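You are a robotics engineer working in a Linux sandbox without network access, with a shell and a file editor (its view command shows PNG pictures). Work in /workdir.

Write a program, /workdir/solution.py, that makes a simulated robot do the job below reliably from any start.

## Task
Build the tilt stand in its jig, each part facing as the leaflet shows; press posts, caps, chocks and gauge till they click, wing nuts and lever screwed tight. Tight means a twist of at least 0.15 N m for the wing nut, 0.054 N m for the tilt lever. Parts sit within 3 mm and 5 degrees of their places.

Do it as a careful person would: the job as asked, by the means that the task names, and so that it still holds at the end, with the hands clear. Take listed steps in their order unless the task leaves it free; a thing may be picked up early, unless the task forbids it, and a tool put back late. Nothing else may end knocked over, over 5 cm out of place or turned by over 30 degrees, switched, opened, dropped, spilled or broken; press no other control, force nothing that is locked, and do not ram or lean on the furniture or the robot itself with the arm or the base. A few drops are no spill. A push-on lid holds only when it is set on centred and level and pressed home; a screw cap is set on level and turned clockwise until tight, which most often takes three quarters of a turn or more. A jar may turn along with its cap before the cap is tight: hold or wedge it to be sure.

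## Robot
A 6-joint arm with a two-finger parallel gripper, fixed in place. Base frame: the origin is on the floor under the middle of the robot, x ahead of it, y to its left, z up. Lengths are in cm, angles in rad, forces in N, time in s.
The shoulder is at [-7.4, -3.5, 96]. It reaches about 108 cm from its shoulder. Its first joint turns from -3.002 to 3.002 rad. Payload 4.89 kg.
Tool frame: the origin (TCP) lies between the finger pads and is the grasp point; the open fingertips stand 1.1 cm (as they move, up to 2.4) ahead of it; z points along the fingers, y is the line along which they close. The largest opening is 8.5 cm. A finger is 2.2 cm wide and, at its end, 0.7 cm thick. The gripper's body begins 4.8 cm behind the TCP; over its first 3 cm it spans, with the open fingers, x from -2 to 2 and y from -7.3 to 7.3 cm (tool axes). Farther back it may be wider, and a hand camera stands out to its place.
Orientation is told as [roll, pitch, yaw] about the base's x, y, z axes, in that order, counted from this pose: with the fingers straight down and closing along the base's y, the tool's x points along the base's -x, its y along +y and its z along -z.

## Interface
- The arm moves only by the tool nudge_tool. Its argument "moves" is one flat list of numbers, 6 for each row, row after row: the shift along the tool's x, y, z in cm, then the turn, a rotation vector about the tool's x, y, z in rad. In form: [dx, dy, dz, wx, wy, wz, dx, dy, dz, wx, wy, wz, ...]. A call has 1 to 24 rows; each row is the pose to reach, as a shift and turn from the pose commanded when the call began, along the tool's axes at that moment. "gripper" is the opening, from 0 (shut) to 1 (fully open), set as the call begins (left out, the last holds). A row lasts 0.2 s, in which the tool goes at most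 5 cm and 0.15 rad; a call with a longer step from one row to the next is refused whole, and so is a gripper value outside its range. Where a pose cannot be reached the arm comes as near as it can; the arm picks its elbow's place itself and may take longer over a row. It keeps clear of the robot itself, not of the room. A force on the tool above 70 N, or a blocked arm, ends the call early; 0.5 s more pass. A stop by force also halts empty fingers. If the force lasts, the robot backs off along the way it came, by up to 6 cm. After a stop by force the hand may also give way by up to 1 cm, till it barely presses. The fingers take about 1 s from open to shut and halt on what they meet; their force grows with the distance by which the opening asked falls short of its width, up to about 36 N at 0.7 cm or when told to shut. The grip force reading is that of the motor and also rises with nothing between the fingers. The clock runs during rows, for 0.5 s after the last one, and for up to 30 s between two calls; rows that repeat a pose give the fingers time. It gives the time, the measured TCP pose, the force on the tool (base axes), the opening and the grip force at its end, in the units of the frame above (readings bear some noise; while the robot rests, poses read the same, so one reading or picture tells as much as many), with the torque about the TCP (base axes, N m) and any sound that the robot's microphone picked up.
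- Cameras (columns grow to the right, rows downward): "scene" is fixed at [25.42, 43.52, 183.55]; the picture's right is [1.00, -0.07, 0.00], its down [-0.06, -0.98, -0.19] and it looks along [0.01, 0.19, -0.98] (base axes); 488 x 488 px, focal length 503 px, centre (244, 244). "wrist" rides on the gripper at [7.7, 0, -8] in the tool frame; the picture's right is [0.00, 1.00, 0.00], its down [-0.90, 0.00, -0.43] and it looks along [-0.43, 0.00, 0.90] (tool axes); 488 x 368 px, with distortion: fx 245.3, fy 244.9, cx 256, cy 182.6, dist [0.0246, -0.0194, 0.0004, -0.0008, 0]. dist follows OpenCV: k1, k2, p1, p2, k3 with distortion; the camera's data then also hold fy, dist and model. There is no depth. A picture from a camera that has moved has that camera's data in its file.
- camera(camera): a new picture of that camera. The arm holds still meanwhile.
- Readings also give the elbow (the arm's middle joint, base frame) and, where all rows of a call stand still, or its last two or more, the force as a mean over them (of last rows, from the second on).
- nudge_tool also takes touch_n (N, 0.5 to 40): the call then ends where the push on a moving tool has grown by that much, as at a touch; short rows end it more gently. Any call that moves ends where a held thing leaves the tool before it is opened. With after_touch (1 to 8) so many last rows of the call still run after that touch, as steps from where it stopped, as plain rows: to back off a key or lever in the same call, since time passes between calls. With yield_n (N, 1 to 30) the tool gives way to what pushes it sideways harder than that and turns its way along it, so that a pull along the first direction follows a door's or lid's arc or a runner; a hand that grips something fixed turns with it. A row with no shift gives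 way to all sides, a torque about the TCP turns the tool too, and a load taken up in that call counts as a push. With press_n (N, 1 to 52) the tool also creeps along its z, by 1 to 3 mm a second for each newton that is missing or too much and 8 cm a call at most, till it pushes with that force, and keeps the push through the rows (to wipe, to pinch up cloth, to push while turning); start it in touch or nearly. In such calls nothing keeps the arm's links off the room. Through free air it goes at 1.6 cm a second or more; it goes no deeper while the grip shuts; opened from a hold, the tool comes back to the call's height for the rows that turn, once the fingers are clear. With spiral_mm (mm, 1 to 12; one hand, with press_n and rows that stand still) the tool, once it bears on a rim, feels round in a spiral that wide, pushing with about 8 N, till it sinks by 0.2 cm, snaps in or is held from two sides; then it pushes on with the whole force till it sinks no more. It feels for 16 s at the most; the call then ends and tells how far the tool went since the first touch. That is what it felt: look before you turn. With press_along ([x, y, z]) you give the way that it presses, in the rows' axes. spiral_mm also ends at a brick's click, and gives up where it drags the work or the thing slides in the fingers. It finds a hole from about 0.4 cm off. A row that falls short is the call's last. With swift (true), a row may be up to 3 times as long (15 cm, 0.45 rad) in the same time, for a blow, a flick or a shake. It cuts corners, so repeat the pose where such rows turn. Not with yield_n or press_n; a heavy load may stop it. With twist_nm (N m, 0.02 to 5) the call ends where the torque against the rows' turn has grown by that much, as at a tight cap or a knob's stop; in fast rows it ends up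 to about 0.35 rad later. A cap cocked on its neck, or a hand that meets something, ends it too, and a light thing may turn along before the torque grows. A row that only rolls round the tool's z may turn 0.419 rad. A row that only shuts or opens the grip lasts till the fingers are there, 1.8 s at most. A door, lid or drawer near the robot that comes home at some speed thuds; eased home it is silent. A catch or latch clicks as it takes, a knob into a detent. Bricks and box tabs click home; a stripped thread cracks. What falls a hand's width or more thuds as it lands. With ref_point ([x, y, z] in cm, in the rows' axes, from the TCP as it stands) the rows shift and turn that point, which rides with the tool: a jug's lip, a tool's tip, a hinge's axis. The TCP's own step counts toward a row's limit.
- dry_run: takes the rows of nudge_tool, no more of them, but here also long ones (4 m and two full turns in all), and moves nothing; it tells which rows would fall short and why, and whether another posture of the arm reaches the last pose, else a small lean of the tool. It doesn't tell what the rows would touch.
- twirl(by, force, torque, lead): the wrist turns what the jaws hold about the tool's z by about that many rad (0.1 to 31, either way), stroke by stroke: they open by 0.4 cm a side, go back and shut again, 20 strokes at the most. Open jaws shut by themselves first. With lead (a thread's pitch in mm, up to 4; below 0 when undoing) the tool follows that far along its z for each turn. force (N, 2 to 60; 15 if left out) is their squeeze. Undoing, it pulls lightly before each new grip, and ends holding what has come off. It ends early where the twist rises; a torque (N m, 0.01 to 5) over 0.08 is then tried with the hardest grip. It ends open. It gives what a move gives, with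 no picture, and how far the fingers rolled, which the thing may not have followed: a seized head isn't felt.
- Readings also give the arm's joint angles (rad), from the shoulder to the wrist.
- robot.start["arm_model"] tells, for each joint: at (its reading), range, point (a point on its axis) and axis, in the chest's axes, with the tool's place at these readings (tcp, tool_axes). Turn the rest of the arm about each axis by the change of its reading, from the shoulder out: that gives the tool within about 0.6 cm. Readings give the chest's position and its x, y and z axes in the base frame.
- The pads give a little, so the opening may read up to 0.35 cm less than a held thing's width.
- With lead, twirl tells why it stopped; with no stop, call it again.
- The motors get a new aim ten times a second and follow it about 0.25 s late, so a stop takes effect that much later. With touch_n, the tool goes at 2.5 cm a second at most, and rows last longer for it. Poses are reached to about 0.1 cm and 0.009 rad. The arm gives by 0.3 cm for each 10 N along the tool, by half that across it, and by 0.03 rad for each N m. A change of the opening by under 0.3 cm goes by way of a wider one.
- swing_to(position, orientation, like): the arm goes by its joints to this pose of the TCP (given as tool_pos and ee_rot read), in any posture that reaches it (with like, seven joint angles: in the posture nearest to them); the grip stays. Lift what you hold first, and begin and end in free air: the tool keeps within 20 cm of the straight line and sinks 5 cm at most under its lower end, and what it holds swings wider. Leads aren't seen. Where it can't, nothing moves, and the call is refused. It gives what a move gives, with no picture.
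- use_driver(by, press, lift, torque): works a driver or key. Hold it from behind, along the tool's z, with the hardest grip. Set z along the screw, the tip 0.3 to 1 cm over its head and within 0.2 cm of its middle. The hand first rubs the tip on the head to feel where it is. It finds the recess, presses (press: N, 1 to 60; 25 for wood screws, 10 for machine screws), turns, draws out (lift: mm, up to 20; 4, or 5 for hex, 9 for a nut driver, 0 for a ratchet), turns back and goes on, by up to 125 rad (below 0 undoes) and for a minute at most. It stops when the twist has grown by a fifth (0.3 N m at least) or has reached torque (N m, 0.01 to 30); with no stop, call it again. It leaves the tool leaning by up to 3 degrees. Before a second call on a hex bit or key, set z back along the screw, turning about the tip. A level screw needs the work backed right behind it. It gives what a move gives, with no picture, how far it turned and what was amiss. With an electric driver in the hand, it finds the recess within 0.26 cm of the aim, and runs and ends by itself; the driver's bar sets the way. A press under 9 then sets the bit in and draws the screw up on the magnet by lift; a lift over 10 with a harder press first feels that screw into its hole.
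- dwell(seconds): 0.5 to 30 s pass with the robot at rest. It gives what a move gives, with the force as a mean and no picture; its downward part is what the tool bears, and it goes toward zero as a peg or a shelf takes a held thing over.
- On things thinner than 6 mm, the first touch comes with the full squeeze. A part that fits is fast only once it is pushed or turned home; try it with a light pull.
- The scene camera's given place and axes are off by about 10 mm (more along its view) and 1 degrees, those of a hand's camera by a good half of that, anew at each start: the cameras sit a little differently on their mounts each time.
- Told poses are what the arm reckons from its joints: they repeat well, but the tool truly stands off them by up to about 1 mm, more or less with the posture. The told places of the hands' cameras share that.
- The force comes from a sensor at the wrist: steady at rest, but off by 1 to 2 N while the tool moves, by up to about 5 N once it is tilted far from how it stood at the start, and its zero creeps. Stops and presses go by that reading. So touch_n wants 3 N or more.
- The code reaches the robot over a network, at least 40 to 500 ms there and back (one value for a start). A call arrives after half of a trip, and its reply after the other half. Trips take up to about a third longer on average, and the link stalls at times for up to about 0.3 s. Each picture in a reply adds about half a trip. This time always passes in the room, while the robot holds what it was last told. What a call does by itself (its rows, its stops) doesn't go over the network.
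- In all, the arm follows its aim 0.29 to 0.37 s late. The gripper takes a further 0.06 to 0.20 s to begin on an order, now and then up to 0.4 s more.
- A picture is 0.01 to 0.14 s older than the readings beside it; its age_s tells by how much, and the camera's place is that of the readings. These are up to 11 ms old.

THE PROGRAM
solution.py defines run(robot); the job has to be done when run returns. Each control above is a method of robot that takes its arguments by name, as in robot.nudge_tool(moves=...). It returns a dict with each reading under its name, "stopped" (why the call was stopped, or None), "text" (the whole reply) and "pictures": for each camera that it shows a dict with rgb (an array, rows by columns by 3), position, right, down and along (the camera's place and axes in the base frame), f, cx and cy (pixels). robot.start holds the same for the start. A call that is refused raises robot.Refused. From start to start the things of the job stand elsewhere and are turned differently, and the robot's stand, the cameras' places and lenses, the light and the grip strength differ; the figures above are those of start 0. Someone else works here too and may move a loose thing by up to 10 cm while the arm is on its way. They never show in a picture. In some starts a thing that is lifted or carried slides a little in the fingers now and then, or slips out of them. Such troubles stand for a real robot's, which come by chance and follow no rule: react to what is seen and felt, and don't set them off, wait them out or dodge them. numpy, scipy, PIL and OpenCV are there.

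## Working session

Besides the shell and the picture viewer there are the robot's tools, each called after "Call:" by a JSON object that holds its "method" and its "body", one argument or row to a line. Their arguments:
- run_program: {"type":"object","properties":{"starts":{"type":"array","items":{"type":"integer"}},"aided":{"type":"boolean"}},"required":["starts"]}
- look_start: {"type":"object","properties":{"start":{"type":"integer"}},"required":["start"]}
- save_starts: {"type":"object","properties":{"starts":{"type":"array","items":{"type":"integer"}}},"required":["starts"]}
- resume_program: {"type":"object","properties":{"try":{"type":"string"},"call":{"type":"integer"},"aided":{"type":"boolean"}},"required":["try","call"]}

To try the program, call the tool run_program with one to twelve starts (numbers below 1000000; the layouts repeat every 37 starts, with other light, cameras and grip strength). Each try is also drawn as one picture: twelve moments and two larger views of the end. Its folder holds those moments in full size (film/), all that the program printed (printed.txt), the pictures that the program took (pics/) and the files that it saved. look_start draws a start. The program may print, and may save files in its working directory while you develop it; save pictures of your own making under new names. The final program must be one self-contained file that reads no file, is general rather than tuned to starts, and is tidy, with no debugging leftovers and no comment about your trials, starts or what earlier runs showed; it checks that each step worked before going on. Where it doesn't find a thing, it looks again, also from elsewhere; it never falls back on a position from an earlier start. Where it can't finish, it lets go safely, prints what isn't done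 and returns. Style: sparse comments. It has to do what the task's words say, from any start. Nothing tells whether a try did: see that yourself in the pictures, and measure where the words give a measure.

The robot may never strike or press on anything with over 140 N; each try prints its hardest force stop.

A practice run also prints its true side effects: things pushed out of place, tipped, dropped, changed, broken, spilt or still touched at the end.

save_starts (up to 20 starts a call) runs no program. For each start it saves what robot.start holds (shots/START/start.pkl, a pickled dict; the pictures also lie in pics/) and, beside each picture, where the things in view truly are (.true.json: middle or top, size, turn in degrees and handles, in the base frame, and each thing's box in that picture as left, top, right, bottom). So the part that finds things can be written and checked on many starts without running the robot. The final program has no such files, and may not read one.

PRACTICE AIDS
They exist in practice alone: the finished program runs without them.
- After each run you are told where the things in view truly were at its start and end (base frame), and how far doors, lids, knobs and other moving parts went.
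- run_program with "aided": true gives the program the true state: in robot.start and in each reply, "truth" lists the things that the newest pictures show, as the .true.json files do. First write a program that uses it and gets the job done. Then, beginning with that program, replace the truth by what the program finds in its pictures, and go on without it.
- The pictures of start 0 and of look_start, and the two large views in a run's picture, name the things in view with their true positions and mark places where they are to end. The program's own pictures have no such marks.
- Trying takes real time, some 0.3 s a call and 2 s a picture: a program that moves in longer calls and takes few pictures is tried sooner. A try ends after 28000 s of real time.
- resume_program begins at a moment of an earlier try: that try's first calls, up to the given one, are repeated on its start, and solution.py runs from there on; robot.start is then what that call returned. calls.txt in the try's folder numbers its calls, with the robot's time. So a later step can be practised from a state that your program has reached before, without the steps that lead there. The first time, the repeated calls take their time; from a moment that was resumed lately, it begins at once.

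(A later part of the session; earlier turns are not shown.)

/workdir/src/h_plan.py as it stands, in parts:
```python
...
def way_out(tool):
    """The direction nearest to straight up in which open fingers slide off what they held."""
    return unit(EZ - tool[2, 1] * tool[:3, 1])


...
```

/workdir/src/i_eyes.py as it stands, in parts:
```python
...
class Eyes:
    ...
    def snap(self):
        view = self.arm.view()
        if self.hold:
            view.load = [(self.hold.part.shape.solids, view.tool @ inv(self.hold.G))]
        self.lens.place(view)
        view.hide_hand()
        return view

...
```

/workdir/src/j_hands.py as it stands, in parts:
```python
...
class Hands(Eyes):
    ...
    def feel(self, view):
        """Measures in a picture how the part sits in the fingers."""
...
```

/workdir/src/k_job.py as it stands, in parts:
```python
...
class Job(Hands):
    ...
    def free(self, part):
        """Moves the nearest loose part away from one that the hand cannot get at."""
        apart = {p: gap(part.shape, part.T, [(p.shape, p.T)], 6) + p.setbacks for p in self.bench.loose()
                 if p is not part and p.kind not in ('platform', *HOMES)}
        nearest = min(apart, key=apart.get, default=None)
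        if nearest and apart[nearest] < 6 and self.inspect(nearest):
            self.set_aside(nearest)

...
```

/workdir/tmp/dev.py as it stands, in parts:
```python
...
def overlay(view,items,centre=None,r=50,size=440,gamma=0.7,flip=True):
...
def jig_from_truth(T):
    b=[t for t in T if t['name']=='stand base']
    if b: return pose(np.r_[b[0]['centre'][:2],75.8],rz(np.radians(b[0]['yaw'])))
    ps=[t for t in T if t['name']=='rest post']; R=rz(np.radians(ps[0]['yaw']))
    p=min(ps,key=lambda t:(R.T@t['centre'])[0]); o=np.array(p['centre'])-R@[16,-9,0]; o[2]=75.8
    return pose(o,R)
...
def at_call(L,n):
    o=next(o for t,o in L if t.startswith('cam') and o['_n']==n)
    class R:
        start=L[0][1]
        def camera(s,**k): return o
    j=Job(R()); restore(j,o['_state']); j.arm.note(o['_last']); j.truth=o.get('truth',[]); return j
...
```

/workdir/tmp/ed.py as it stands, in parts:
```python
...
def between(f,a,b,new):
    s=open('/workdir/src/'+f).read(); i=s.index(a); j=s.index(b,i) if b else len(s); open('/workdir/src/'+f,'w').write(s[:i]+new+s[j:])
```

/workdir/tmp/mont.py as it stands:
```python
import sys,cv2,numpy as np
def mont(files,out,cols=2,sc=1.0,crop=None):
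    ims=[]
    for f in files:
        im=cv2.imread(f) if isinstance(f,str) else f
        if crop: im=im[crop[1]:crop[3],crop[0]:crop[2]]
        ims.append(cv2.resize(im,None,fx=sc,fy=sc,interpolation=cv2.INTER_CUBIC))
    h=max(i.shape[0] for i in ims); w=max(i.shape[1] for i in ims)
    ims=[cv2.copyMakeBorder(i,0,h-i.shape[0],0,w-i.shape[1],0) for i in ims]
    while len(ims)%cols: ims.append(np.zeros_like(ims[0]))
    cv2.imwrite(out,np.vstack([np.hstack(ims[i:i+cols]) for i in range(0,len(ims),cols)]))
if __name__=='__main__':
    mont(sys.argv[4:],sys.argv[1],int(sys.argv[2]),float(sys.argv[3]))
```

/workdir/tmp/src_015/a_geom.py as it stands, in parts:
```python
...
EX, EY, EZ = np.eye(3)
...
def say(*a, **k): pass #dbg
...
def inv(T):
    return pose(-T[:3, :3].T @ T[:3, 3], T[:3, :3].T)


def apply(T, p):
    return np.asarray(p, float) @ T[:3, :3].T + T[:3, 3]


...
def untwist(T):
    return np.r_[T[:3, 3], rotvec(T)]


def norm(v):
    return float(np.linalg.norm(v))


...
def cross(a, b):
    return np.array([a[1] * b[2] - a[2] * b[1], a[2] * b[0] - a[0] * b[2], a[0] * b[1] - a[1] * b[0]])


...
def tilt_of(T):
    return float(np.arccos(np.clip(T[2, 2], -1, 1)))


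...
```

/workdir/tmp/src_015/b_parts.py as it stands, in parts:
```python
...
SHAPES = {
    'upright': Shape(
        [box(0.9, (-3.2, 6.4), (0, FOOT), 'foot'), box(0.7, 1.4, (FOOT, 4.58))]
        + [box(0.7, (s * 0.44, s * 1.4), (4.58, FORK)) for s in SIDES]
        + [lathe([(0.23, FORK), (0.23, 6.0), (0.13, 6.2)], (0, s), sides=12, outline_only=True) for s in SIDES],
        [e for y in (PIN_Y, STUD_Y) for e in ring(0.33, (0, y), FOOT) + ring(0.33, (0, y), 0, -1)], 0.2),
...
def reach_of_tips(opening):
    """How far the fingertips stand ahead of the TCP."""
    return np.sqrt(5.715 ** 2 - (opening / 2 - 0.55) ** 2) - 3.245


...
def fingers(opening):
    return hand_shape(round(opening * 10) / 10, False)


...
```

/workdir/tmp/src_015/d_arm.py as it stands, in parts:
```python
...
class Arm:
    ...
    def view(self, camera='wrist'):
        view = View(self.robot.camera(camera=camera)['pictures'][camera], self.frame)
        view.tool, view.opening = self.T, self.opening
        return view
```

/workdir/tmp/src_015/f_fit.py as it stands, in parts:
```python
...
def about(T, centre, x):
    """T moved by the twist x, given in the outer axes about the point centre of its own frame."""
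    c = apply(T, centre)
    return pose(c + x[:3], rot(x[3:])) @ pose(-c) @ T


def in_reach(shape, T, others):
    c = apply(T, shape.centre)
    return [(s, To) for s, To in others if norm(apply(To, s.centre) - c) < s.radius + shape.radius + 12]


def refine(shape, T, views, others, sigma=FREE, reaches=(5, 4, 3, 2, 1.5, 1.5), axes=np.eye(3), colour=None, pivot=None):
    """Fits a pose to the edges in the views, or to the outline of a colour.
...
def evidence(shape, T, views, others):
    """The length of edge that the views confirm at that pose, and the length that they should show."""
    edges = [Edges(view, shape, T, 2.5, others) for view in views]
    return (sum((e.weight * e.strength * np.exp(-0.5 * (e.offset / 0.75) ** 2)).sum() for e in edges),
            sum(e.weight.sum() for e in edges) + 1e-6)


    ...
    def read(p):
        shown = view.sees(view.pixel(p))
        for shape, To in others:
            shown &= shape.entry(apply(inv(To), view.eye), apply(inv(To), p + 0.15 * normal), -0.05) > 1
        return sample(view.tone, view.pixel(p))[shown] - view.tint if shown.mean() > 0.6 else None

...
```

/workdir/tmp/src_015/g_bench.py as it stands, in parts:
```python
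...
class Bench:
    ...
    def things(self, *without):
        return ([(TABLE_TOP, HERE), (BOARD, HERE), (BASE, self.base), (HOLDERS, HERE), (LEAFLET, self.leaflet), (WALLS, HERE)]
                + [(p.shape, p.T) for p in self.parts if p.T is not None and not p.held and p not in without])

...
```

```bash
cd /workdir && cat src/x_dev.py src/y_dev.py build.sh tmp/t_feel.py tmp/mk_feel.py tmp/check.py tmp/dev.py tmp/ed.py tmp/n.sh; nproc
```

```text
import pickle,time,json,traceback
LOG=[]; NOTES=[]; SPY=[]
class Spy:
    def __init__(s,r): s.r=r; s.start=r.start; s.Refused=r.Refused; s.last=r.start; LOG.append(('start',r.start)); s.tag=''; s.n=0; SPY.append(s); s.t0=time.time()
    def __getattr__(s,name):
        def f(**kw):
            o=getattr(s.r,name)(**kw); s.n+=1
            if name=='camera': LOG.append(('cam:'+s.tag,dict(o,_last=s.last,_n=s.n,_state=state())))
            else:
                LOG.append((name,dict(o,_kw=kw,_n=s.n)))
                if 'tool_pos' in o: s.last=o
                ex=[l for l in o['text'].split('\n') if not l.startswith(KNOWN)]
                if ex: say('   >',' | '.join(ex)[:200],level=2)
            return o
        return f
JOB=[]
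def state():
    j=JOB[0]; h=j.hold
    return dict(frame=j.arm.frame,lens=dict(j.lens.__dict__),leaflet=j.bench.leaflet,parts=[(p.T,p.held,p.fitted) for p in j.bench.parts],
        slots=[j.bench.parts.index(s.part) if s.part else None for s in j.slots],
        hold=h and (j.bench.parts.index(h.part),h.G,h.width,h.opening,h.goal,h.release))
def restore(j,s):
    j.arm.reframe(inv(j.arm.frame)@s['frame']); j.lens.__dict__=dict(s['lens']); j.bench.leaflet=s['leaflet']
    for p,q in zip(j.bench.parts,s['parts']): p.T,p.held,p.fitted=q
    for p,q in zip(j.slots,s['slots']): p.part=None if q is None else j.bench.parts[q]
    j.hold=None
    if s['hold']:
        i,G,w,o,g,r=s['hold']; j.hold=Hold(j.bench.parts[i],G,w,o); j.hold.goal,j.hold.release=g,r
def fmt(x):
    if isinstance(x,np.ndarray): return '['+' '.join(fmt(v) for v in x)+']'
    return f'{x:.3f}'.rstrip('0').rstrip('.') if isinstance(x,(float,np.floating)) else str(x)
def say(*a,level=1):
    s=SPY[0]; line=f"{s.n} t{s.last['clock']:.0f} "+' '.join(map(fmt,a)); NOTES.append(line)
    if level<=0: print(line[:90])
def save_log():
    open('notes.txt','w').write('\n'.join(NOTES)+'\n'); pickle.dump(LOG,open('log.pkl','wb'))
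def jig_from_truth(T):
    b=[t for t in T if t['name']=='stand base']
    if b: return pose(np.r_[b[0]['centre'][:2],75.8],rz(np.radians(b[0]['yaw'])))
    ps=[t for t in T if t['name']=='rest post']; R=rz(np.radians(ps[0]['yaw']))
    p=min(ps,key=lambda t:(R.T@t['centre'])[0]); o=np.array(p['centre'])-R@[16,-9,0]; o[2]=75.8
    return pose(o,R)
KNOWN=('clock','tool_pos','ee_rot','force','torque','opening','gripper_force','joint angles','elbow','joints allow','chest','mean force')
STARTS={0: [25.42, 43.52, 183.55], 1: [61.1, 7.16, 180.13], 2: [37.68, 33.55, 174.91], 3: [48.16, -10.79, 173.64], 4: [54.16, 0.99, 175.34], 5: [29.54, 29.41, 173.93], 6: [34.71, 23.85, 181.24], 7: [65.46, -1.87, 178.93], 8: [52.13, 7.82, 181.88], 9: [45.47, -0.57, 181.45], 10: [65.34, 10.44, 179.38], 11: [10.59, 45.78, 178.92], 12: [60.97, 5.87, 176.96], 13: [27.67, 41.36, 181.02], 14: [49.04, 31.56, 173.81], 15: [40.52, 29.07, 176.96], 16: [69.29, -3.85, 179.52], 17: [44.28, 24.41, 180.4], 18: [31.37, 51.72, 180.39], 19: [51.24, 29.62, 177.86], 20: [41.59, 13.61, 177.04], 21: [80.59, -29.85, 165.62], 22: [32.9, 19.11, 176.7], 23: [45.48, 44.36, 178.17], 24: [42.67, 18.07, 175.82], 25: [36.21, 21.32, 177.61], 26: [0.79, 44.82, 175.54], 27: [5.46, 30.88, 157.49], 28: [46.36, 13.74, 179.47], 29: [46.44, 21.98, 183.2], 30: [19.19, 28.93, 180.53], 31: [55.08, 46.46, 175.74], 32: [24.85, 36.32, 183.31], 33: [22.41, 9.08, 175.8], 34: [63.12, -26.44, 207.06], 35: [37.96, 27.91, 177.57], 36: [24.23, 23.19, 176.07], 37: [35.31, 46.3, 181.39], 38: [89.6, -24.43, 163.02], 39: [15.86, 15.13, 204.92]}
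def start_no(robot):
    p=robot.start['pictures']['scene']['position']; return next((s for s,q in STARTS.items() if norm(np.subtract(p,q))<0.02),None)
def run(robot):
    robot=Spy(robot); job=Job(robot); JOB.append(job)
    try: job.run()
    except Exception: NOTES.append(traceback.format_exc()); print(NOTES[-1][-400:])
    finally: print('cpu',round(time.process_time()),'real',round(time.time()-robot.t0)); save_log()
#!/bin/bash
cd /workdir
if [ "$1" = final ]; then cat src/[a-w]_*.py | grep -v '#dbg$' > solution.py; else cat src/[a-w]_*.py src/x_dev.py ${1:-src/y_dev.py} > solution.py; fi
python3 -m py_compile solution.py; date
exec(open('/workdir/tmp/dev.py').read())
from multiprocessing import Pool
D=pickle.load(open('/workdir/tmp/feel.pkl','rb'))
def one(i):
    run,st,o=D[i]; j=at_call([('s',st),('cam',o)],o['_n']); h=j.hold; v=j.snap(); T0=v.tool@inv(h.G); ok=j.feel(v); T=v.tool@inv(h.G); c=h.part.shape.centre
    J=jig_from_truth(st['truth']); tr=[t for t in j.truth if t['name'].endswith(h.part.kind)]
    if not tr: return None
    t=min(tr,key=lambda t:norm(apply(inv(J),t['centre'])-apply(T0,c))); p=apply(inv(j.arm.frame),t['centre'])
    if norm(p-apply(T0,c))>3: return None
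    return run,o['_n'],h.part.kind,apply(T0,c)-p,apply(T,c)-p,np.degrees(tilt_of(T0)),np.degrees(tilt_of(T)),t.get('tilt',0),ok
with Pool(os.cpu_count()) as P: R=[r for r in P.map(one,range(len(D))) if r]
for k in SHAPES:
    r=[x for x in R if x[2]==k]; a=np.array([x[3] for x in r]); b=np.array([x[4] for x in r]); small=np.linalg.norm(a,axis=1)<0.25
    print(f'{k:9}',len(r),'before',a[small].std(0),'after',b[small].std(0),'mean',b[small].mean(0),'slid',(~small).sum())
for r in R:
    if norm(r[4])>0.25 or abs(r[6]-r[7])>5 or ('all' in sys.argv and norm(r[3])>0.25): print(r[0],r[1],r[2],r[3].round(2),r[4].round(2),*np.round(r[5:8]),r[8])
exec(open('/workdir/tmp/dev.py').read())
out=[]
for f in sorted(sum((glob.glob(f'/workdir/runs/{a}*/log.pkl') for a in sys.argv[1:]),[])):
    L=pickle.load(open(f,'rb')); run=f.split('/')[-2]
    feels={int(l.split()[0]) for l in open(f.replace('log.pkl','notes.txt')) if ' feel ' in l}
    for t,o in L:
        if t.startswith('cam') and o['_n'] in feels and o['_state']['hold']:
            out.append((run,{k:v for k,v in L[0][1].items() if k!='pictures'},o))
pickle.dump(out,open('/workdir/tmp/feel.pkl','wb')); print(len(out))
exec(open('/workdir/tmp/dev.py').read())
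for f in sorted(sum((glob.glob(f'/workdir/runs/{a}*/log.pkl') for a in sys.argv[1:]),[])):
    L=pickle.load(open(f,'rb')); J=jig_from_truth(L[0][1]['truth']); out=[]; worst=0
    S=leaflet(); seat={}
    for s in S: seat[s]=(seat[s.host] if s.host else HERE)@s.at
    obs=[t for k,o in L if k.startswith('cam') for t in o.get('truth',[])]
    for s in S:
        c=apply(seat[s],SHAPES[s.kind].centre)
        near=[t for t in obs if t['name'].endswith(s.kind) and norm(apply(inv(J),t['centre'])-c)<1.5]
        if not near: out.append(s.name+' NEVER'); continue
        t=near[-1]; d=apply(inv(J),t['centre'])-c; yaw=(t['yaw']-np.degrees(yaw_of(J))+180)%360-180
        if s.kind in('cap','chock'): yaw=(yaw+90)%180-90
        if s.kind in ROUND+('nut',): yaw=0
        worst=max(worst,norm(d))
        if norm(d)>0.22 or abs(yaw)>2 or t.get('tilt',0)>2: out.append(f"{s.name} {d.round(2)} y{yaw:.0f} t{t.get('tilt')}")
    heard=collections.Counter(w for k,o in L[1:] for l in o['text'].splitlines() if l.startswith('heard') for w in l[6:].replace(',',' ').split())
    print(f.split('/')[-2],round(worst,2),dict(heard),out)
import sys,pickle,glob,json,time
sys.path.insert(0,'/workdir/tmp')
from mont import mont
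for f in sorted(glob.glob('/workdir/src/[a-w]_*.py')): exec(compile(open(f).read(),f,'exec'))
np.set_printoptions(precision=3,suppress=True,linewidth=170)
def load_log(run):
    L=pickle.load(open(glob.glob(f'/workdir/runs/{run}*/log.pkl')[0],'rb'))
    return [(t[4:],o) for t,o in L if t.startswith('cam:')],L
def overlay(view,items,centre=None,r=50,size=440,gamma=0.7,flip=True):
    if centre is None: x0,y0,w,h=0,0,view.w,view.h
    else:
        c=view.pixel(np.array(centre,float)); x0,y0,w,h=int(c[0])-r,int(c[1])-r,2*r,2*r
    k=size/w
    M=np.array([[k,0,-(x0-0.5)*k-0.5],[0,k,-(y0-0.5)*k-0.5]])
    im=cv2.warpAffine((255*(view.img[...,::-1]/255.)**gamma).astype(np.uint8),M,(size,int(h*k)),flags=cv2.INTER_CUBIC)
    for it in items:
        e=Edges(view,it[0],it[1],0,others=it[2] if len(it)>2 else ())
        for q,o in zip(e.uv,e.outline):
            q=M@np.r_[q,1]; cv2.circle(im,(int(q[0]*16),int(q[1]*16)),14,(0,255,0) if o else (255,255,0),-1,cv2.LINE_AA,4)
    return im[::-1,::-1].copy() if flip else im
def tool_of(o): return pose(o['tool_pos'],Rotation.from_euler('xyz',o['ee_rot']).as_matrix()@DOWN)
def jig_from_truth(T):
    b=[t for t in T if t['name']=='stand base']
    if b: return pose(np.r_[b[0]['centre'][:2],75.8],rz(np.radians(b[0]['yaw'])))
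    ps=[t for t in T if t['name']=='rest post']; R=rz(np.radians(ps[0]['yaw']))
    p=min(ps,key=lambda t:(R.T@t['centre'])[0]); o=np.array(p['centre'])-R@[16,-9,0]; o[2]=75.8
    return pose(o,R)
def wview(o,J):
    v=View(o['pictures']['wrist'],J); v.tool=inv(J)@tool_of(o['_last']); v.opening=o['_last']['opening']; return v
def calibrated(r):
    C,L=load_log(r); st=L[0][1]; v=View(st['pictures']['scene'])
    sc,J=spot_board([v],[v.eye+v.T[:3,2]*d for d in range(80,141,4)],np.arange(0,2*PI,PI/45),36)
    V=[wview(o,J) for t,o in C if t=='survey']; lens=Lens()
    for v in V: v.hide_hand(20)
    sc2,D0=spot_board(V,[EZ*z for z in np.arange(-8,8.1,0.7)],np.arange(-0.1,0.11,0.02),7)
    D,f=lens.calibrate(V,D0); J=level(J@D); lens.offset=level(D)[:3,:3].T@lens.offset
    E=inv(jig_from_truth(st['truth']))@J
    print(r,round(sc2,2),untwist(inv(D0)@D)[:3],untwist(E),round(f,2),lens.shift,round(lens.zoom,4),'slack',lens.slacks.std(0)*[1,1,1,1e3,1e3,1e3])
    out=[]
    for t,o in C:
        if 'wrist' in o['pictures']: v=wview(o,J); lens.place(v); v.hide_hand(); v.tag=t; out.append(v)
    return J,lens,out,C,L
def truth_list(L,J):
    seen={}
    for _,o in L:
        for t in o.get('truth',[]):
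            c=apply(inv(J),t['centre']); n=t['name'].split()[-1]
            if n in SHAPES and not any(k==n and norm(c-d)<1 for k,d,_ in seen.values()): seen[len(seen)]=(n,c,t.get('tilt',0))
    return list(seen.values())
def compare(b,tr):
    out=[]
    for n,c,tl in tr:
        P=[p for p in b.parts if p.kind==n and p.T is not None and norm(p.centre-c)<2]
        if not P: out.append(f"MISS {n}{c.round(1)}t{tl} sus{min([norm((s-c)[:2]) for s in b.suspects]+[99]):.1f}"); continue
        p=P[0]; t=min((abs(np.degrees(np.arccos(np.clip((p.T[:3,:3]@R)[2,2],-1,1)))-tl) for R in LOOKALIKE[n]))
        if norm(p.centre-c)>0.3 or t>6: out.append(f"{n} d{norm(p.centre-c):.2f} dt{t:.0f}")
    out+=[f"FALSE {p.kind}{p.centre.round(1)}" for p in b.parts if p.T is not None and not any(n==p.kind and norm(p.centre-c)<2 for n,c,_ in tr)]
    return out
class Replay:
    class Refused(Exception): pass
    def __init__(s,run):
        s.L=pickle.load(open(glob.glob(f'/workdir/runs/{run}/log.pkl')[0],'rb')); s.start=s.L[0][1]; s.i=1
    def __getattr__(s,name):
        def f(**kw):
            t,o=s.L[s.i]; s.i+=1
            assert (name=='camera')==t.startswith('cam:'),(name,t,s.i)
            return o
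        return f
import os
def surveyed(run,fresh=False):
    R=Replay(run); f=f'/workdir/tmp/cal_{run}.pkl'; e=Eyes(R)
    if fresh or not os.path.exists(f):
        e.find_jig(); pickle.dump((e.arm.frame,e.lens.__dict__,e.bench.leaflet),open(f,'wb'))
    else:
        J,e.lens.__dict__,e.bench.leaflet=pickle.load(open(f,'rb')); e.arm.reframe(J)
    V=[]
    for t,o in R.L:
        if t.startswith('cam:') and 'wrist' in o['pictures']:
            v=wview(o,e.arm.frame); e.lens.place(v,e.lens.slacks[len(V)] if len(V)<len(e.lens.slacks) else np.zeros(6)); v.hide_hand(); v.tag=t[4:]; v.n=o['_n']; V.append(v)
    return e,V,R.L
RUNS=['012_start%d'%s for s in (2,4,7,8,14,18,19,20,23,26,29,32)]
_x=open('/workdir/src/x_dev.py').read(); exec(_x[_x.index('def restore'):_x.index('def say')])
def show(*a,level=1):
    if level<2: print('   ',*map(fmt,a))
def at_call(L,n):
    o=next(o for t,o in L if t.startswith('cam') and o['_n']==n)
    class R:
        start=L[0][1]
        def camera(s,**k): return o
    j=Job(R()); restore(j,o['_state']); j.arm.note(o['_last']); j.truth=o.get('truth',[]); return j
def log(run): return pickle.load(open(glob.glob(f'/workdir/runs/{run}/log.pkl')[0],'rb'))
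def face_data(*names):
    out=[]
    for nm in names:
        for d in pickle.load(open(f'/workdir/tmp/face_{nm}.pkl','rb')):
            V=[]
            for img,T,f,c,dist,free,tint in d['pics']:
                v=View(dict(rgb=img,right=T[:3,0],down=T[:3,1],along=T[:3,2],position=T[:3,3],f=f[0],fy=f[1],cx=c[0]+.5,cy=c[1]+.5,dist=dist)); v.free=free; v.tint=tint; V.append(v)
            d['V']=V; d['others']=[(SHAPES[k] if k in SHAPES else globals()[k],T) for k,T in d['others']]; out.append(d)
    return out
def shot_job(s):
    st=pickle.load(open(f'/workdir/shots/{s}/start.pkl','rb')); tr=json.load(open(glob.glob(f'/workdir/shots/{s}/pics/*scene.true.json')[0]))
    tr=tr if isinstance(tr,list) else tr['things']
    class R: start=st
    j=Job(R()); J=jig_from_truth(tr); j.arm.reframe(J); j.truth=tr; return j,J
def sub(f,a,b):
    s=open('/workdir/src/'+f).read(); assert a in s,(f,a); open('/workdir/src/'+f,'w').write(s.replace(a,b))
def between(f,a,b,new):
    s=open('/workdir/src/'+f).read(); i=s.index(a); j=s.index(b,i) if b else len(s); open('/workdir/src/'+f,'w').write(s[:i]+new+s[j:])
#!/bin/bash
# n.sh run [from] [to]
grep -v -e "spot \[" -e "> stopped in row .*: the force on the tool changed" /workdir/runs/$1/notes.txt | sed 's/; the commanded pose.*//; s/| stopped in row.*//' | awk -v a=${2:-0} -v b=${3:-99999} '$1>=a && $1<=b' | cut -c1-${W:-150}
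2
```

```bash
cd /workdir && time python3 tmp/t_feel.py all; ls runs | tail -30
```

```text
upright   66 before [0.045 0.05  0.064] after [0.046 0.04  0.062] mean [0.001 0.012 0.034] slid 3
washer    82 before [0.054 0.054 0.082] after [0.058 0.05  0.078] mean [-0.011  0.01   0.034] slid 2
nut       58 before [0.055 0.049 0.07 ] after [0.072 0.05  0.11 ] mean [-0.005  0.007  0.048] slid 2
post      41 before [0.05  0.044 0.062] after [0.067 0.051 0.071] mean [-0.025 -0.017  0.005] slid 1
platform  39 before [0.067 0.047 0.066] after [0.062 0.045 0.079] mean [ 0.02  -0.036  0.053] slid 9
cap       59 before [0.055 0.047 0.06 ] after [0.064 0.051 0.094] mean [ 0.007  0.021 -0.017] slid 0
chock     59 before [0.042 0.052 0.068] after [0.048 0.042 0.068] mean [0.003 0.025 0.032] slid 2
gauge     19 before [0.054 0.047 0.057] after [0.049 0.045 0.059] mean [0.    0.02  0.018] slid 0
lever     22 before [0.063 0.042 0.05 ] after [0.068 0.055 0.05 ] mean [0.035 0.041 0.114] slid 0
015_start14 48 upright [-0.07  0.02  0.22] [-0.11  0.07  0.22] 0.0 0.0 0.0 True
015_start14 327 platform [-0.17  0.08  0.36] [-0.11  0.06  0.2 ] 0.0 1.0 1.0 True
015_start15 104 upright [-0.15  0.09  0.4 ] [-0.13  0.05  0.15] 0.0 2.0 2.0 True
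015_start16 171 washer [0.17 0.21 0.12] [ 0.17  0.19 -0.14] 0.0 4.0 1.0 True
015_start16 178 washer [ 0.08  0.17 -0.22] [ 0.08  0.17 -0.2 ] 0.0 0.0 4.0 True
015_start20 352 cap [0.03 0.05 0.01] [ 0.11 -0.01 -0.53] 1.0 5.0 1.0 True
015_start20 381 cap [-0.06  0.11  0.  ] [ 0.12 -0.06 -0.21] 1.0 21.0 3.0 True
015_start20 487 chock [ 0.03 -0.05 -0.07] [ 0.01  0.01 -0.13] 0.0 9.0 1.0 True
015_start29 345 platform [-0.07 -0.01  0.29] [-0.   -0.01  0.24] 0.0 1.0 1.0 True
015_start29 479 chock [ 0.05 -0.04  0.25] [ 0.05 -0.09  0.2 ] 0.0 0.0 0.0 True
015_start32 357 platform [0.08 0.1  0.25] [0.05 0.1  0.12] 0.0 1.0 2.0 True
015_start34 392 platform [0.03 0.04 0.12] [-0.03  0.03 -0.27] 0.0 1.0 2.0 True
015_start34 418 platform [-0.03 -0.06  0.7 ] [ 0.04 -0.01  0.1 ] 0.0 2.0 3.0 True
018_start19 318 platform [-0.04 -0.04  0.29] [0.02 0.01 0.12] 0.0 1.0 1.0 True
018_start23 440 chock [-0.06  0.   -0.04] [-0.08  0.04 -0.2 ] 0.0 8.0 0.0 True
018_start4 359 platform [-0.08 -0.06  0.23] [ 0.   -0.07  0.09] 0.0 0.0 1.0 True
018_start45 240 nut [-0.03  0.02  0.01] [-0.27 -0.14 -0.18] 0.0 21.0 1.0 True
018_start45 242 nut [-0.27  0.05 -0.2 ] [-0.26  0.05 -0.19] 0.0 1.0 21.0 True
018_start45 264 nut [-0.07  0.03 -0.1 ] [-0.22 -0.04 -0.61] 0.0 10.0 1.0 True
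018_start45 266 nut [-0.19  0.01 -0.59] [-0.41 -0.02 -0.61] 0.0 10.0 10.0 True
018_start47 447 post [-0.04 -0.    0.09] [-0.13 -0.09 -0.17] 0.0 9.0 1.0 True
018_start47 455 post [-0.02 -0.09 -1.28] [ 0.23  0.31 -2.11] 1.0 21.0 7.0 True
018_start47 484 platform [ 0.12 -0.03  0.41] [ 0.1  -0.05  0.17] 0.0 0.0 3.0 True
018_start47 512 platform [ 0.26 -0.13  0.37] [ 0.26 -0.14  0.2 ] 0.0 0.0 6.0 True
018_start47 675 chock [0.18 0.13 0.11] [0.06 0.08 0.1 ] 13.0 10.0 11.0 True
018_start52 74 upright [ 0.12 -0.17  0.39] [-0.01 -0.06  0.12] 0.0 1.0 3.0 True
018_start9 74 upright [ 0.02 -0.01  0.28] [ 0.01 -0.    0.24] 0.0 1.0 1.0 True
018_start9 335 platform [0.04 0.03 0.36] [0.08 0.08 0.16] 0.0 1.0 2.0 True
015_start15
015_start16
015_start20
015_start26
015_start29
015_start31
015_start32
015_start34
015_start8
016_start0
017_start1
017_start11
017_start12
017_start2
017_start3
017_start5
017_start7
017_start9
018_start13
018_start19
018_start2
018_start23
018_start37
018_start4
018_start45
018_start47
018_start52
018_start63
018_start68
018_start9
real	0m13.231s
user	0m22.472s
sys	0m1.247s
```

```bash
cd /workdir && cat > tmp/t_feel2.py <<'E'
exec(open('/workdir/tmp/dev.py').read())
from multiprocessing import Pool
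D=pickle.load(open('/workdir/tmp/feel.pkl','rb'))
def one(i):
    run,st,o=D[i]; j=at_call([('s',st),('cam',o)],o['_n']); hold=j.hold; view=j.snap(); shape,tool=hold.part.shape,view.tool
    T=tool@inv(hold.G); c=shape.centre
    J=jig_from_truth(st['truth']); tr=[t for t in j.truth if t['name'].endswith(hold.part.kind)]
    if not tr: return None
    t=min(tr,key=lambda t:norm(apply(inv(J),t['centre'])-apply(T,c))); p=apply(inv(j.arm.frame),t['centre'])
    if norm(p-apply(T,c))>3: return None
    view.free[:]=True
    others = in_reach(shape, T, j.bench.things()) + [(fingers(view.opening), tool)]
    axes = np.c_[cross(tool[:3, 1], way_out(tool)), tool[:3, 1], way_out(tool)]
    pads = apply(hold.G, EZ * (reach_of_tips(hold.width) - 0.5))
    def fit(start, sigma):
        U = refine(shape, start, [view], others, sigma, (4, 3, 2, 1.5), axes, pivot=pads)
        found, due = evidence(shape, U, [view], others)
        return found - 0.3 * due, found / due, U, due
    sag = 0.03 if hold.part.kind == 'platform' else 0.006
    b = fit(T, [0.1, 0.05, 0.04, sag, 0.03, 0.006]); alts=[]
    for drop, swing in itertools.product((0, 0.2, 0.45, 0.7, 1.0), (0, -0.15, 0.15, -0.35, 0.35)):
        alts.append(fit(about(T, pads, np.r_[-drop * axes[:, 2], swing * axes[:, 1]]), [0.06, 0.05, 0.1, sag, 0.1, 0.006]))
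    a=max(alts,key=lambda r:r[0])
    return run,o['_n'],hold.part.kind,b[0],b[1],b[3],a[0],a[1],a[3],norm(apply(b[2],c)-p),norm(apply(a[2],c)-p),np.degrees(tilt_of(a[2]))-t.get('tilt',0),norm(apply(T,c)-p)
with Pool(os.cpu_count()) as P: R=[r for r in P.map(one,range(len(D))) if r]
pickle.dump(R,open('/workdir/tmp/feel2.pkl','wb'))
for k in SHAPES:
    r=np.array([x[3:] for x in R if x[2]==k]); print(k,'share',np.percentile(r[:,1],[0,5,25,50,75]),'due',np.percentile(r[:,2],[0,5,50,95]))
for r in R:
    if r[6]>r[3]*1.03 and (abs(r[9]-r[10])>0.1 or abs(r[11])>4): print(*r[:3],np.array(r[3:]).round(2))
E
time python3 tmp/t_feel2.py
```

```text
upright share [0.435 0.684 0.727 0.76  0.783] due [192.061 194.881 207.794 264.942]
washer share [0.427 0.624 0.708 0.769 0.804] due [55.3   58.834 64.954 70.937]
nut share [0.499 0.527 0.616 0.682 0.736] due [ 55.509  57.958  71.338 112.148]
post share [0.386 0.544 0.613 0.668 0.706] due [62.766 64.029 70.642 75.42 ]
platform share [0.343 0.431 0.53  0.671 0.747] due [207.975 231.731 301.119 382.016]
cap share [0.562 0.667 0.763 0.805 0.857] due [43.85  69.11  82.079 98.069]
chock share [0.583 0.601 0.681 0.74  0.802] due [ 61.514 111.651 123.747 142.983]
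gauge share [0.691 0.722 0.789 0.808 0.833] due [ 90.26  103.259 120.776 128.723]
lever share [0.776 0.799 0.874 0.89  0.91 ] due [ 79.523  82.268  99.462 117.416]
015_start14 302 post [25.64  0.66 70.65 27.49  0.66 76.26  0.19  0.26  7.38  0.2 ]
015_start14 327 platform [ 59.02   0.54 245.84 110.11   0.72 262.73   0.35   0.24  -0.2    0.4 ]
015_start15 104 upright [ 34.99   0.43 259.96 129.37   0.81 255.9    0.35   0.2    0.04   0.43]
015_start16 338 post [28.47  0.68 75.25 31.86  0.68 83.53  0.08  0.3  10.86  0.04]
015_start16 365 post [26.95  0.67 72.21 28.78  0.67 78.75  0.08  0.16  8.53  0.12]
015_start20 324 platform [ 81.76   0.57 306.52 135.94   0.73 317.48   0.23   0.06  -0.19   0.23]
015_start20 352 cap [25.95  0.56 99.05 32.1   0.63 97.94  0.07  0.54  3.74  0.06]
015_start20 381 cap [24.29  0.59 84.15 37.82  0.72 91.07  0.12  0.25 17.99  0.13]
015_start20 460 chock [ 43.78   0.65 126.86  46.49   0.63 142.65   0.08   0.63  17.33   0.11]
015_start20 487 chock [ 35.79   0.58 126.41  42.09   0.64 124.43   0.05   0.13   7.78   0.09]
015_start26 304 post [27.32  0.66 74.91 31.33  0.68 82.65  0.09  0.37 10.2   0.07]
015_start29 166 washer [ 9.54  0.46 58.02 22.91  0.69 59.13  0.17  0.1   4.8   0.21]
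015_start29 320 post [25.82  0.69 65.88 27.57  0.68 72.21  0.06  0.34 10.03  0.08]
015_start29 372 cap [35.75  0.8  71.38 36.83  0.81 71.7   0.08  0.23  4.57  0.09]
015_start34 392 platform [ 74.17   0.56 287.13  80.19   0.56 307.91   0.06   0.28  -1.48   0.12]
015_start34 418 platform [ 12.45   0.34 286.65 128.88   0.7  320.     0.68   0.1   -1.27   0.71]
015_start34 468 cap [39.21  0.7  97.03 56.61  0.89 95.52  0.09  0.51  6.13  0.15]
018_start19 263 post [22.13  0.61 70.62 23.27  0.64 67.63  0.06  0.18  2.24  0.03]
018_start19 318 platform [ 55.66   0.49 297.02 153.98   0.73 355.23   0.27   0.13  -0.13   0.29]
018_start2 306 post [23.65  0.63 71.8  26.88  0.64 78.13  0.06  0.17  7.72  0.1 ]
018_start2 469 gauge [ 68.43   0.84 126.59  70.68   0.86 126.58   0.03   0.15   4.49   0.06]
018_start23 440 chock [ 38.56   0.6  129.73  40.75   0.62 128.24   0.11   0.22   7.52   0.07]
018_start23 471 chock [ 46.53   0.66 129.55  48.7    0.68 129.65   0.06   0.11   5.81   0.08]
018_start23 522 gauge [ 68.05   0.84 126.89  70.1    0.85 126.84   0.1    0.21   3.59   0.13]
018_start37 385 post [24.08  0.63 72.61 26.21  0.63 80.34  0.07  0.25 10.4   0.07]
018_start37 600 gauge [ 65.89   0.82 126.12  68.05   0.84 126.09   0.09   0.13   4.1    0.05]
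018_start45 240 nut [19.47  0.56 73.6  20.07  0.57 73.83  0.06  0.36 20.21  0.04]
018_start45 264 nut [19.83  0.57 74.52 22.75  0.6  76.85  0.12  0.65  8.63  0.13]
018_start45 266 nut [16.94  0.52 78.61 18.26  0.55 74.52  0.64  0.73  6.18  0.62]
018_start45 365 post [20.52  0.6  68.46 21.35  0.59 74.37  0.1   0.23  8.55  0.11]
018_start47 447 post [17.79  0.56 68.95 20.09  0.56 78.45  0.08  0.36 15.02  0.1 ]
018_start47 455 post [ 5.62  0.39 65.26  9.56  0.53 41.33  1.31  2.14 14.31  1.28]
018_start47 484 platform [ 55.94   0.46 353.71  73.46   0.5  360.71   0.42   0.2   -2.63   0.43]
018_start47 512 platform [ 33.53   0.39 363.21  42.     0.41 386.45   0.49   0.18   1.9    0.47]
018_start52 441 cap [48.51  0.79 98.58 50.69  0.82 98.26  0.08  0.18 -0.23  0.09]
018_start63 434 cap [24.39  0.69 62.66 34.    0.79 69.17  0.14  0.35  2.68  0.05]
018_start63 533 gauge [ 59.84   0.8  119.53  63.44   0.83 119.23   0.02   0.12   2.62   0.03]
018_start68 247 nut [15.26  0.5  76.53 29.82  0.67 80.49  0.22  0.08 -0.63  0.22]
018_start9 469 chock [ 53.51   0.7  132.53  75.97   0.89 129.83   0.21   0.35 -10.84   0.19]
real	0m59.166s
user	1m54.256s
sys	0m1.482s
```

```bash
cd /workdir && cat > tmp/v_feel.py <<'E'
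exec(open('/workdir/tmp/dev.py').read())
D=pickle.load(open('/workdir/tmp/feel.pkl','rb')); ims=[]
for a in sys.argv[1:]:
    run,n=a.split(':'); run,st,o=next(d for d in D if d[0]==run and d[2]['_n']==int(n))
    j=at_call([('s',st),('cam',o)],o['_n']); hold=j.hold; view=j.snap(); shape,tool=hold.part.shape,view.tool
    T=tool@inv(hold.G); c=shape.centre
    view.free[:]=True
    others = in_reach(shape, T, j.bench.things()) + [(fingers(view.opening), tool)]
    axes = np.c_[cross(tool[:3, 1], way_out(tool)), tool[:3, 1], way_out(tool)]
    pads = apply(hold.G, EZ * (reach_of_tips(hold.width) - 0.5))
    def fit(start, sigma):
        U = refine(shape, start, [view], others, sigma, (4, 3, 2, 1.5), axes, pivot=pads)
        found, due = evidence(shape, U, [view], others)
        return found - 0.3 * due, found / due, U, due
    sag=0.006
    b = fit(T, [0.1, 0.05, 0.04, sag, 0.03, 0.006]); alts=[]
    for drop, swing in itertools.product((0, 0.2, 0.45, 0.7, 1.0), (0, -0.15, 0.15, -0.35, 0.35)):
        alts.append(fit(about(T, pads, np.r_[-drop * axes[:, 2], swing * axes[:, 1]]), [0.06, 0.05, 0.1, sag, 0.1, 0.006]))
    al=max(alts,key=lambda r:r[0])
    tr=[t for t in j.truth if t['name'].endswith(hold.part.kind)]
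    print(a,[(apply(inv(j.arm.frame),t['centre']),t.get('tilt')) for t in tr],apply(b[2],c),np.degrees(tilt_of(b[2])),apply(al[2],c),np.degrees(tilt_of(al[2])))
    for U in (b[2],al[2]): ims.append(overlay(view,[(shape,U,others)],apply(T,c),r=55,size=380))
rows=[np.hstack(ims[i:i+4]) for i in range(0,len(ims),4)]
cv2.imwrite('/workdir/tmp/o.png',np.vstack(rows))
E
python3 tmp/v_feel.py 015_start34:468 018_start9:469 015_start20:381 018_start63:434
```

```text
015_start34:468 [(array([-35.297, -14.894,  -1.136]), 90), (array([-29.975,   2.142,   2.564]), 23)] [-30.053   2.105   2.604] 27.812144013802456 [-30.003   2.138   2.051] 29.13270221073682
018_start9:469 [(array([-26.1  ,   5.909,   2.763]), 24), (array([-5.307, -2.   ,  7.563]), 0)] [-26.06    6.038   2.92 ] 23.49973932338691 [-26.062   6.066   3.073] 13.157079834010286
015_start20:381 [(array([-8.848,  0.015,  7.143]), 0), (array([-18.042,  -4.084,   2.343]), 3)] [-18.076  -3.969   2.37 ] 2.160486758963659 [-17.919  -4.146   2.137] 20.987316400686446
018_start63:434 [(array([-8.8  ,  0.028,  7.174]), 0), (array([-29.992,  10.044,   2.774]), 12)] [-30.045  10.003   2.9  ] 10.183246104945164 [-29.966  10.052   2.424] 14.67773908312755
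```

View /workdir/tmp/o.png

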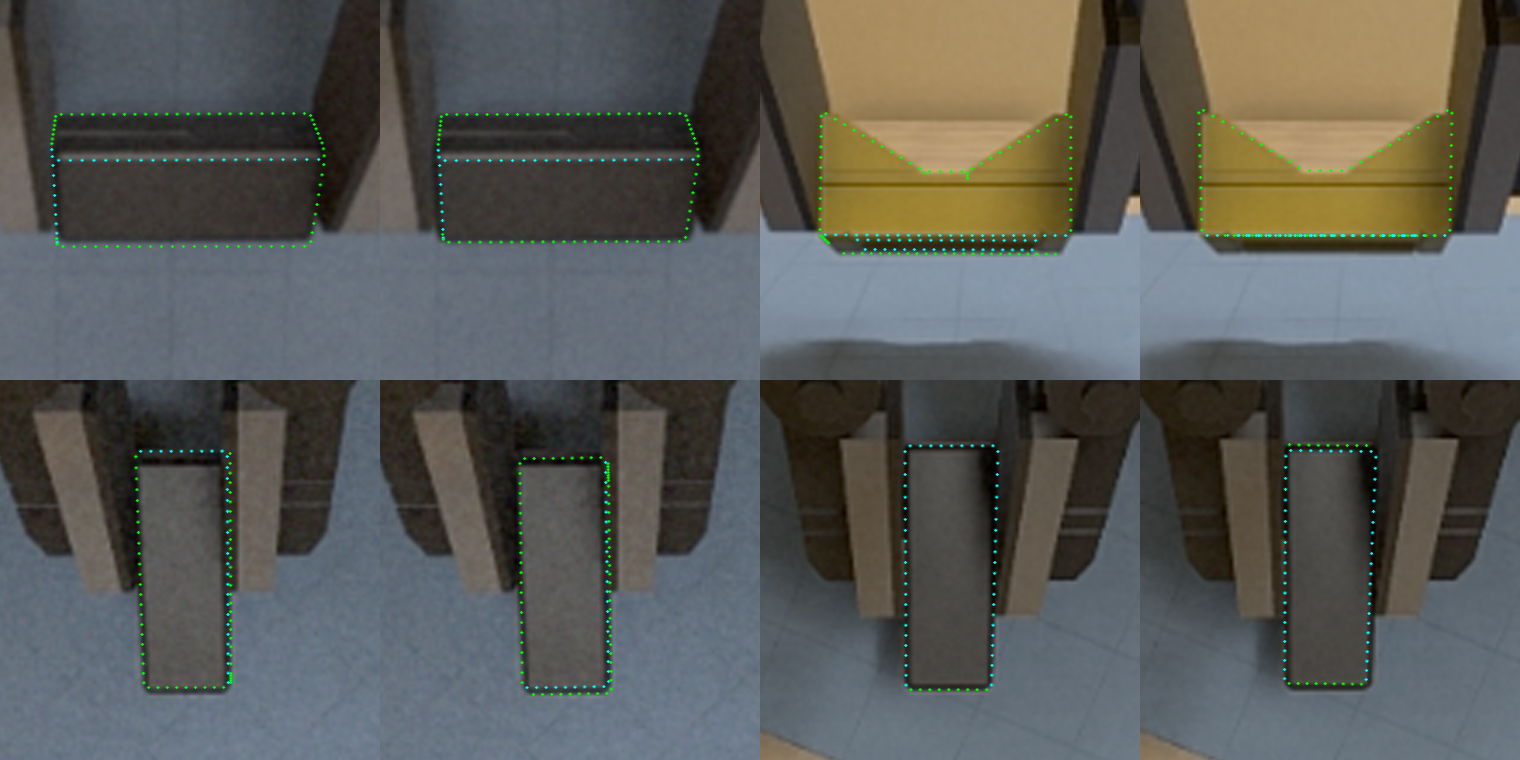

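```bash
cd /workdir && cp -r src tmp/src_018 && cat > tmp/e1.py <<'E'
exec(open('/workdir/tmp/ed.py').read())
between('j_hands.py',"        def fit(start, sigma):","        if best[1] > 0.4:",'''        def fit(drop, swing, sigma):
            start = about(T, pads, np.r_[-drop * axes[:, 2], swing * axes[:, 1]])
            U = refine(shape, start, [view], others, sigma, (4, 3, 2, 1.5), axes, pivot=pads)
            found, due = evidence(shape, U, [view], others)
            return found - 0.3 * due - 40 * abs(swing), found / due, U, due

        sag = 0.03 if hold.part.kind == 'platform' else 0.006
        best = fit(0, 0, [0.08, 0.05, 0.04, sag, 0.02, 0.006])
        if best[1] < 0.6:
            # one picture hardly tells depth, so a slide counts only where it explains much more
            slid = max((fit(drop, swing, [0.06, 0.05, 0.1, sag, 0.04, 0.006])
                        for drop in (0, 0.2, 0.45, 0.7, 1.0) for swing in (0, -0.15, 0.15)), key=lambda r: r[0])
            if slid[0] > best[0] + 6 + 0.07 * best[3]:
                best = slid
        say('feel', round(best[0]), round(best[1], 2), untwist(inv(T) @ best[2])) #dbg
''')
E
python3 tmp/e1.py && python3 tmp/t_feel.py all
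```

```text
upright   66 before [0.045 0.05  0.064] after [0.046 0.04  0.062] mean [0.001 0.012 0.034] slid 3
washer    82 before [0.054 0.054 0.082] after [0.058 0.049 0.078] mean [-0.011  0.008  0.036] slid 2
nut       58 before [0.055 0.049 0.07 ] after [0.057 0.044 0.059] mean [0.001 0.011 0.059] slid 2
post      41 before [0.05  0.044 0.062] after [0.064 0.047 0.061] mean [-0.023 -0.014  0.009] slid 1
platform  39 before [0.067 0.047 0.066] after [0.061 0.044 0.051] mean [ 0.02  -0.036  0.064] slid 9
cap       59 before [0.055 0.047 0.06 ] after [0.06  0.049 0.063] mean [ 0.002  0.022 -0.004] slid 0
chock     59 before [0.042 0.052 0.068] after [0.047 0.042 0.06 ] mean [0.004 0.024 0.036] slid 2
gauge     19 before [0.054 0.047 0.057] after [0.049 0.045 0.058] mean [0.    0.02  0.019] slid 0
lever     22 before [0.063 0.042 0.05 ] after [0.068 0.055 0.05 ] mean [0.035 0.041 0.113] slid 0
015_start14 327 platform [-0.17  0.08  0.36] [-0.11  0.06  0.2 ] 0.0 1.0 1.0 True
015_start15 104 upright [-0.15  0.09  0.4 ] [-0.13  0.05  0.15] 0.0 2.0 2.0 True
015_start16 171 washer [0.17 0.21 0.12] [ 0.16  0.18 -0.12] 0.0 3.0 1.0 True
015_start16 178 washer [ 0.08  0.17 -0.22] [ 0.08  0.17 -0.2 ] 0.0 0.0 4.0 True
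015_start29 345 platform [-0.07 -0.01  0.29] [-0.   -0.01  0.24] 0.0 1.0 1.0 True
015_start29 479 chock [ 0.05 -0.04  0.25] [ 0.05 -0.08  0.19] 0.0 0.0 0.0 True
015_start32 357 platform [0.08 0.1  0.25] [0.05 0.1  0.12] 0.0 1.0 2.0 True
015_start32 415 cap [ 0.02 -0.16 -0.08] [ 0.07 -0.01 -0.13] 13.0 18.0 13.0 True
015_start34 418 platform [-0.03 -0.06  0.7 ] [ 0.04 -0.01  0.09] 0.0 2.0 3.0 True
018_start19 318 platform [-0.04 -0.04  0.29] [0.02 0.01 0.12] 0.0 1.0 1.0 True
018_start4 359 platform [-0.08 -0.06  0.23] [ 0.   -0.07  0.09] 0.0 0.0 1.0 True
018_start45 242 nut [-0.27  0.05 -0.2 ] [-0.25  0.05 -0.19] 0.0 1.0 21.0 True
018_start45 266 nut [-0.19  0.01 -0.59] [-0.19 -0.01 -0.61] 0.0 1.0 10.0 True
018_start47 455 post [-0.02 -0.09 -1.28] [-0.02 -0.09 -1.28] 1.0 1.0 7.0 False
018_start47 484 platform [ 0.12 -0.03  0.41] [ 0.16 -0.05  0.39] 0.0 0.0 3.0 True
018_start47 512 platform [ 0.26 -0.13  0.37] [ 0.26 -0.13  0.37] 0.0 0.0 6.0 False
018_start47 675 chock [0.18 0.13 0.11] [0.06 0.08 0.1 ] 13.0 10.0 11.0 True
018_start52 74 upright [ 0.12 -0.17  0.39] [ 0.01 -0.09  0.21] 0.0 1.0 3.0 True
018_start9 74 upright [ 0.02 -0.01  0.28] [ 0.01 -0.    0.24] 0.0 1.0 1.0 True
018_start9 335 platform [0.04 0.03 0.36] [0.08 0.08 0.16] 0.0 1.0 2.0 True
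```

```bash
cd /workdir && W=170 tmp/n.sh 018_start47 380 540
```

```text
380 t698 stroke 2 False 2.953 0.046 0.41 [0.212 0.495 0.8] [-0.007 0.092 0.01]
383 t709 stroke 3 False 2.949 -0.034 0.41 [-0.141 0.141 0.8] [-0.042 0.057 0]
386 t720 stroke 4 False 2.951 -0.194 0.41 [-1.061 -0.354 1.6] [0.042 -0.057 0.02]
389 t728    > stopped in row 3: the torque grew by the amount asked
389 t728 stroke 5 True -2.709 -0.184 0.41 [-0.566 -0.283 -0.2] [0.156 0 -0.15]
397 t741 tight [0.147 0.187 0.217 0.267 0.347 0.377 0.397 0.457] [-0.01 0 0 -0.01 -0.01 -0.01]
400 t744 SITS right wing nut [0.009 -0.046 0.035 0.002 0.001 0.118] 62 87
407 t754 inspect post 61 0.73 8.69 [16.016 -9.01 2.689] 0
407 t754 plan True 1.29 2.49 2.49 value -0.115 slant 0 0 G [0 0 5.649] to [-4.53 -5.2 0.8] 0
409 t759 last look [-0.001 -0.039 -0.01 0.005 -0.001 0.003] 41 54
419 t773 grip post 1.29 1.27 -0.028 -0.044 [-0.537 -0.679 0.22]
422 t778 feel 15 0.53 [-0.026 0.069 -0.013 0.01 0.006 -0]
422 t778 host [0.032 0.04 0.05 0 -0 -0.005] 267 309
427 t786    > heard: snap 
427 t786 down 0 0.039 0.97 [-0.212 -0.778 1.7] [0.055 -0.05]
430 t789 SITS left post [0.002 0.048 -0.03 0.003 0.001 -0] 31 51
436 t799 inspect post 58 0.72 7.058 [21.024 -8.999 2.689] 0
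436 t799 plan True 1.29 2.49 2.49 value -0.115 slant 0 0 G [0 0 5.649] to [4.53 -5.2 0.8] 0
438 t802 last look [0.017 -0.03 -0.008 0.004 0 0.002] 43 53
444 t811 grip post 1.29 1.27 -0.022 0.017 [-0.155 -0.792 0.09]
447 t817 feel 20 0.56 [-0.054 -0.551 -0.228 -0.162 0.005 -0.001]
447 t817 host [-0.024 0.047 0.02 0 -0 -0.004] 245 295
451 t824 down 0 0.828 0.97 [0.707 -0.283 1.2] [0.021 0.024]
452 t826 press 12 0.781 [-0.134 -1.464 9.48] 0
453 t827 press 20 0.763 [0.001 -2.447 17.63] 0
454 t829 press 28 -0.225 [0.891 -0.382 19.08] 0
455 t829 feel 10 0.53 [0.018 1.394 -0.665 0.356 -0.005 0.001]
459 t835 SITS right post [0.047 0.009 0.05 -0.001 0 0] 9 61
465 t844 SITS right post [-0.002 -0.012 0.047 -0.003 0.002 0] 31 201
465 t844 DOES NOT SIT right post
471 t853 inspect platform 478 0.72 inf [26.571 7.025 1.961] 0.236
471 t853 plan True 0.57 1.77 1.77 value -0.263 slant 0.453 0.393 G [1.043 4.905 4.042] to [0 0 5.96] 0
473 t857 last look [0.022 -0.007 0.036 0.001 0.001 0.002] 266 411
480 t868 grip platform 0.57 0.6 0.01 -0.019 [-0.105 -2.001 -0.04]
484 t878 feel 73 0.5 [-0.033 -0.017 -0.231 0.005 -0.002 0.008]
484 t878 host [-0.033 -0.012 0.017 -0 -0 -0.002] 91 96
489 t888 down 0 0.412 1.1 [0.495 -1.202 -2.5] [-0.03 0.02]
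491 t889 feel 74 0.5 [-0.009 0.006 -0.027 0.005 0.006 0.003]
491 t889 host [-0.031 -0.01 0.046 -0.001 -0.001 -0.002] 91 99
496 t898 down 1 0.269 1.1 [0.708 -1.697 -1.1] [-0.007 0.021]
498 t900 feel 68 0.49 [0.007 0.012 -0.022 0.001 0.003 -0.001]
498 t900 host [-0.006 -0.003 0.046 -0 -0 -0.002] 92 101
503 t909 down 2 0.252 1.1 [0.071 -1.909 -1] [-0.028 0.03]
505 t911 feel 68 0.49 [-0.026 -0.002 -0.046 0.003 0.005 -0]
505 t911 host [-0.028 -0.012 0.037 -0 -0 -0.002] 91 95
510 t920 down 3 0.266 1.1 [0.919 -0.07 -0.5] [-0.018 -0.024]
512 t922 feel 42 0.41 [-0.001 -0.019 -0.176 0.003 -0.004 0.004]
512 t922 host [-0 -0.018 0.037 -0 -0 -0.002] 95 102
517 t932 down 4 -0.024 1.1 [0.566 -0.141 -1.9] [0.009 0.081]
520 t935 SITS platform [0.1 0.033 -0.01 -0.008 -0.002 0.002] 273 391
526 t944 inspect cap 97 0.82 10.446 [1.2 13.178 0.676] 0
526 t944 plan True 3.58 4.78 4.78 value -0.647 slant 0 0.005 G [0 0 2.484] to [-8.812 0.004 6.483] 0.005
528 t946 last look [-0.008 -0.012 -0 0 0 0.006] 8 76
534 t955 inspect cap 96 0.82 9.88 [-28.386 11.302 0.676] 0
534 t955 plan True 3.58 4.78 4.78 value -0.647 slant 0 0.005 G [0 0 2.484] to [-8.812 0.004 6.483] 0.005
536 t958 last look [-0.034 0.005 -0.019 0 0.003 -0.002] 60 76
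```

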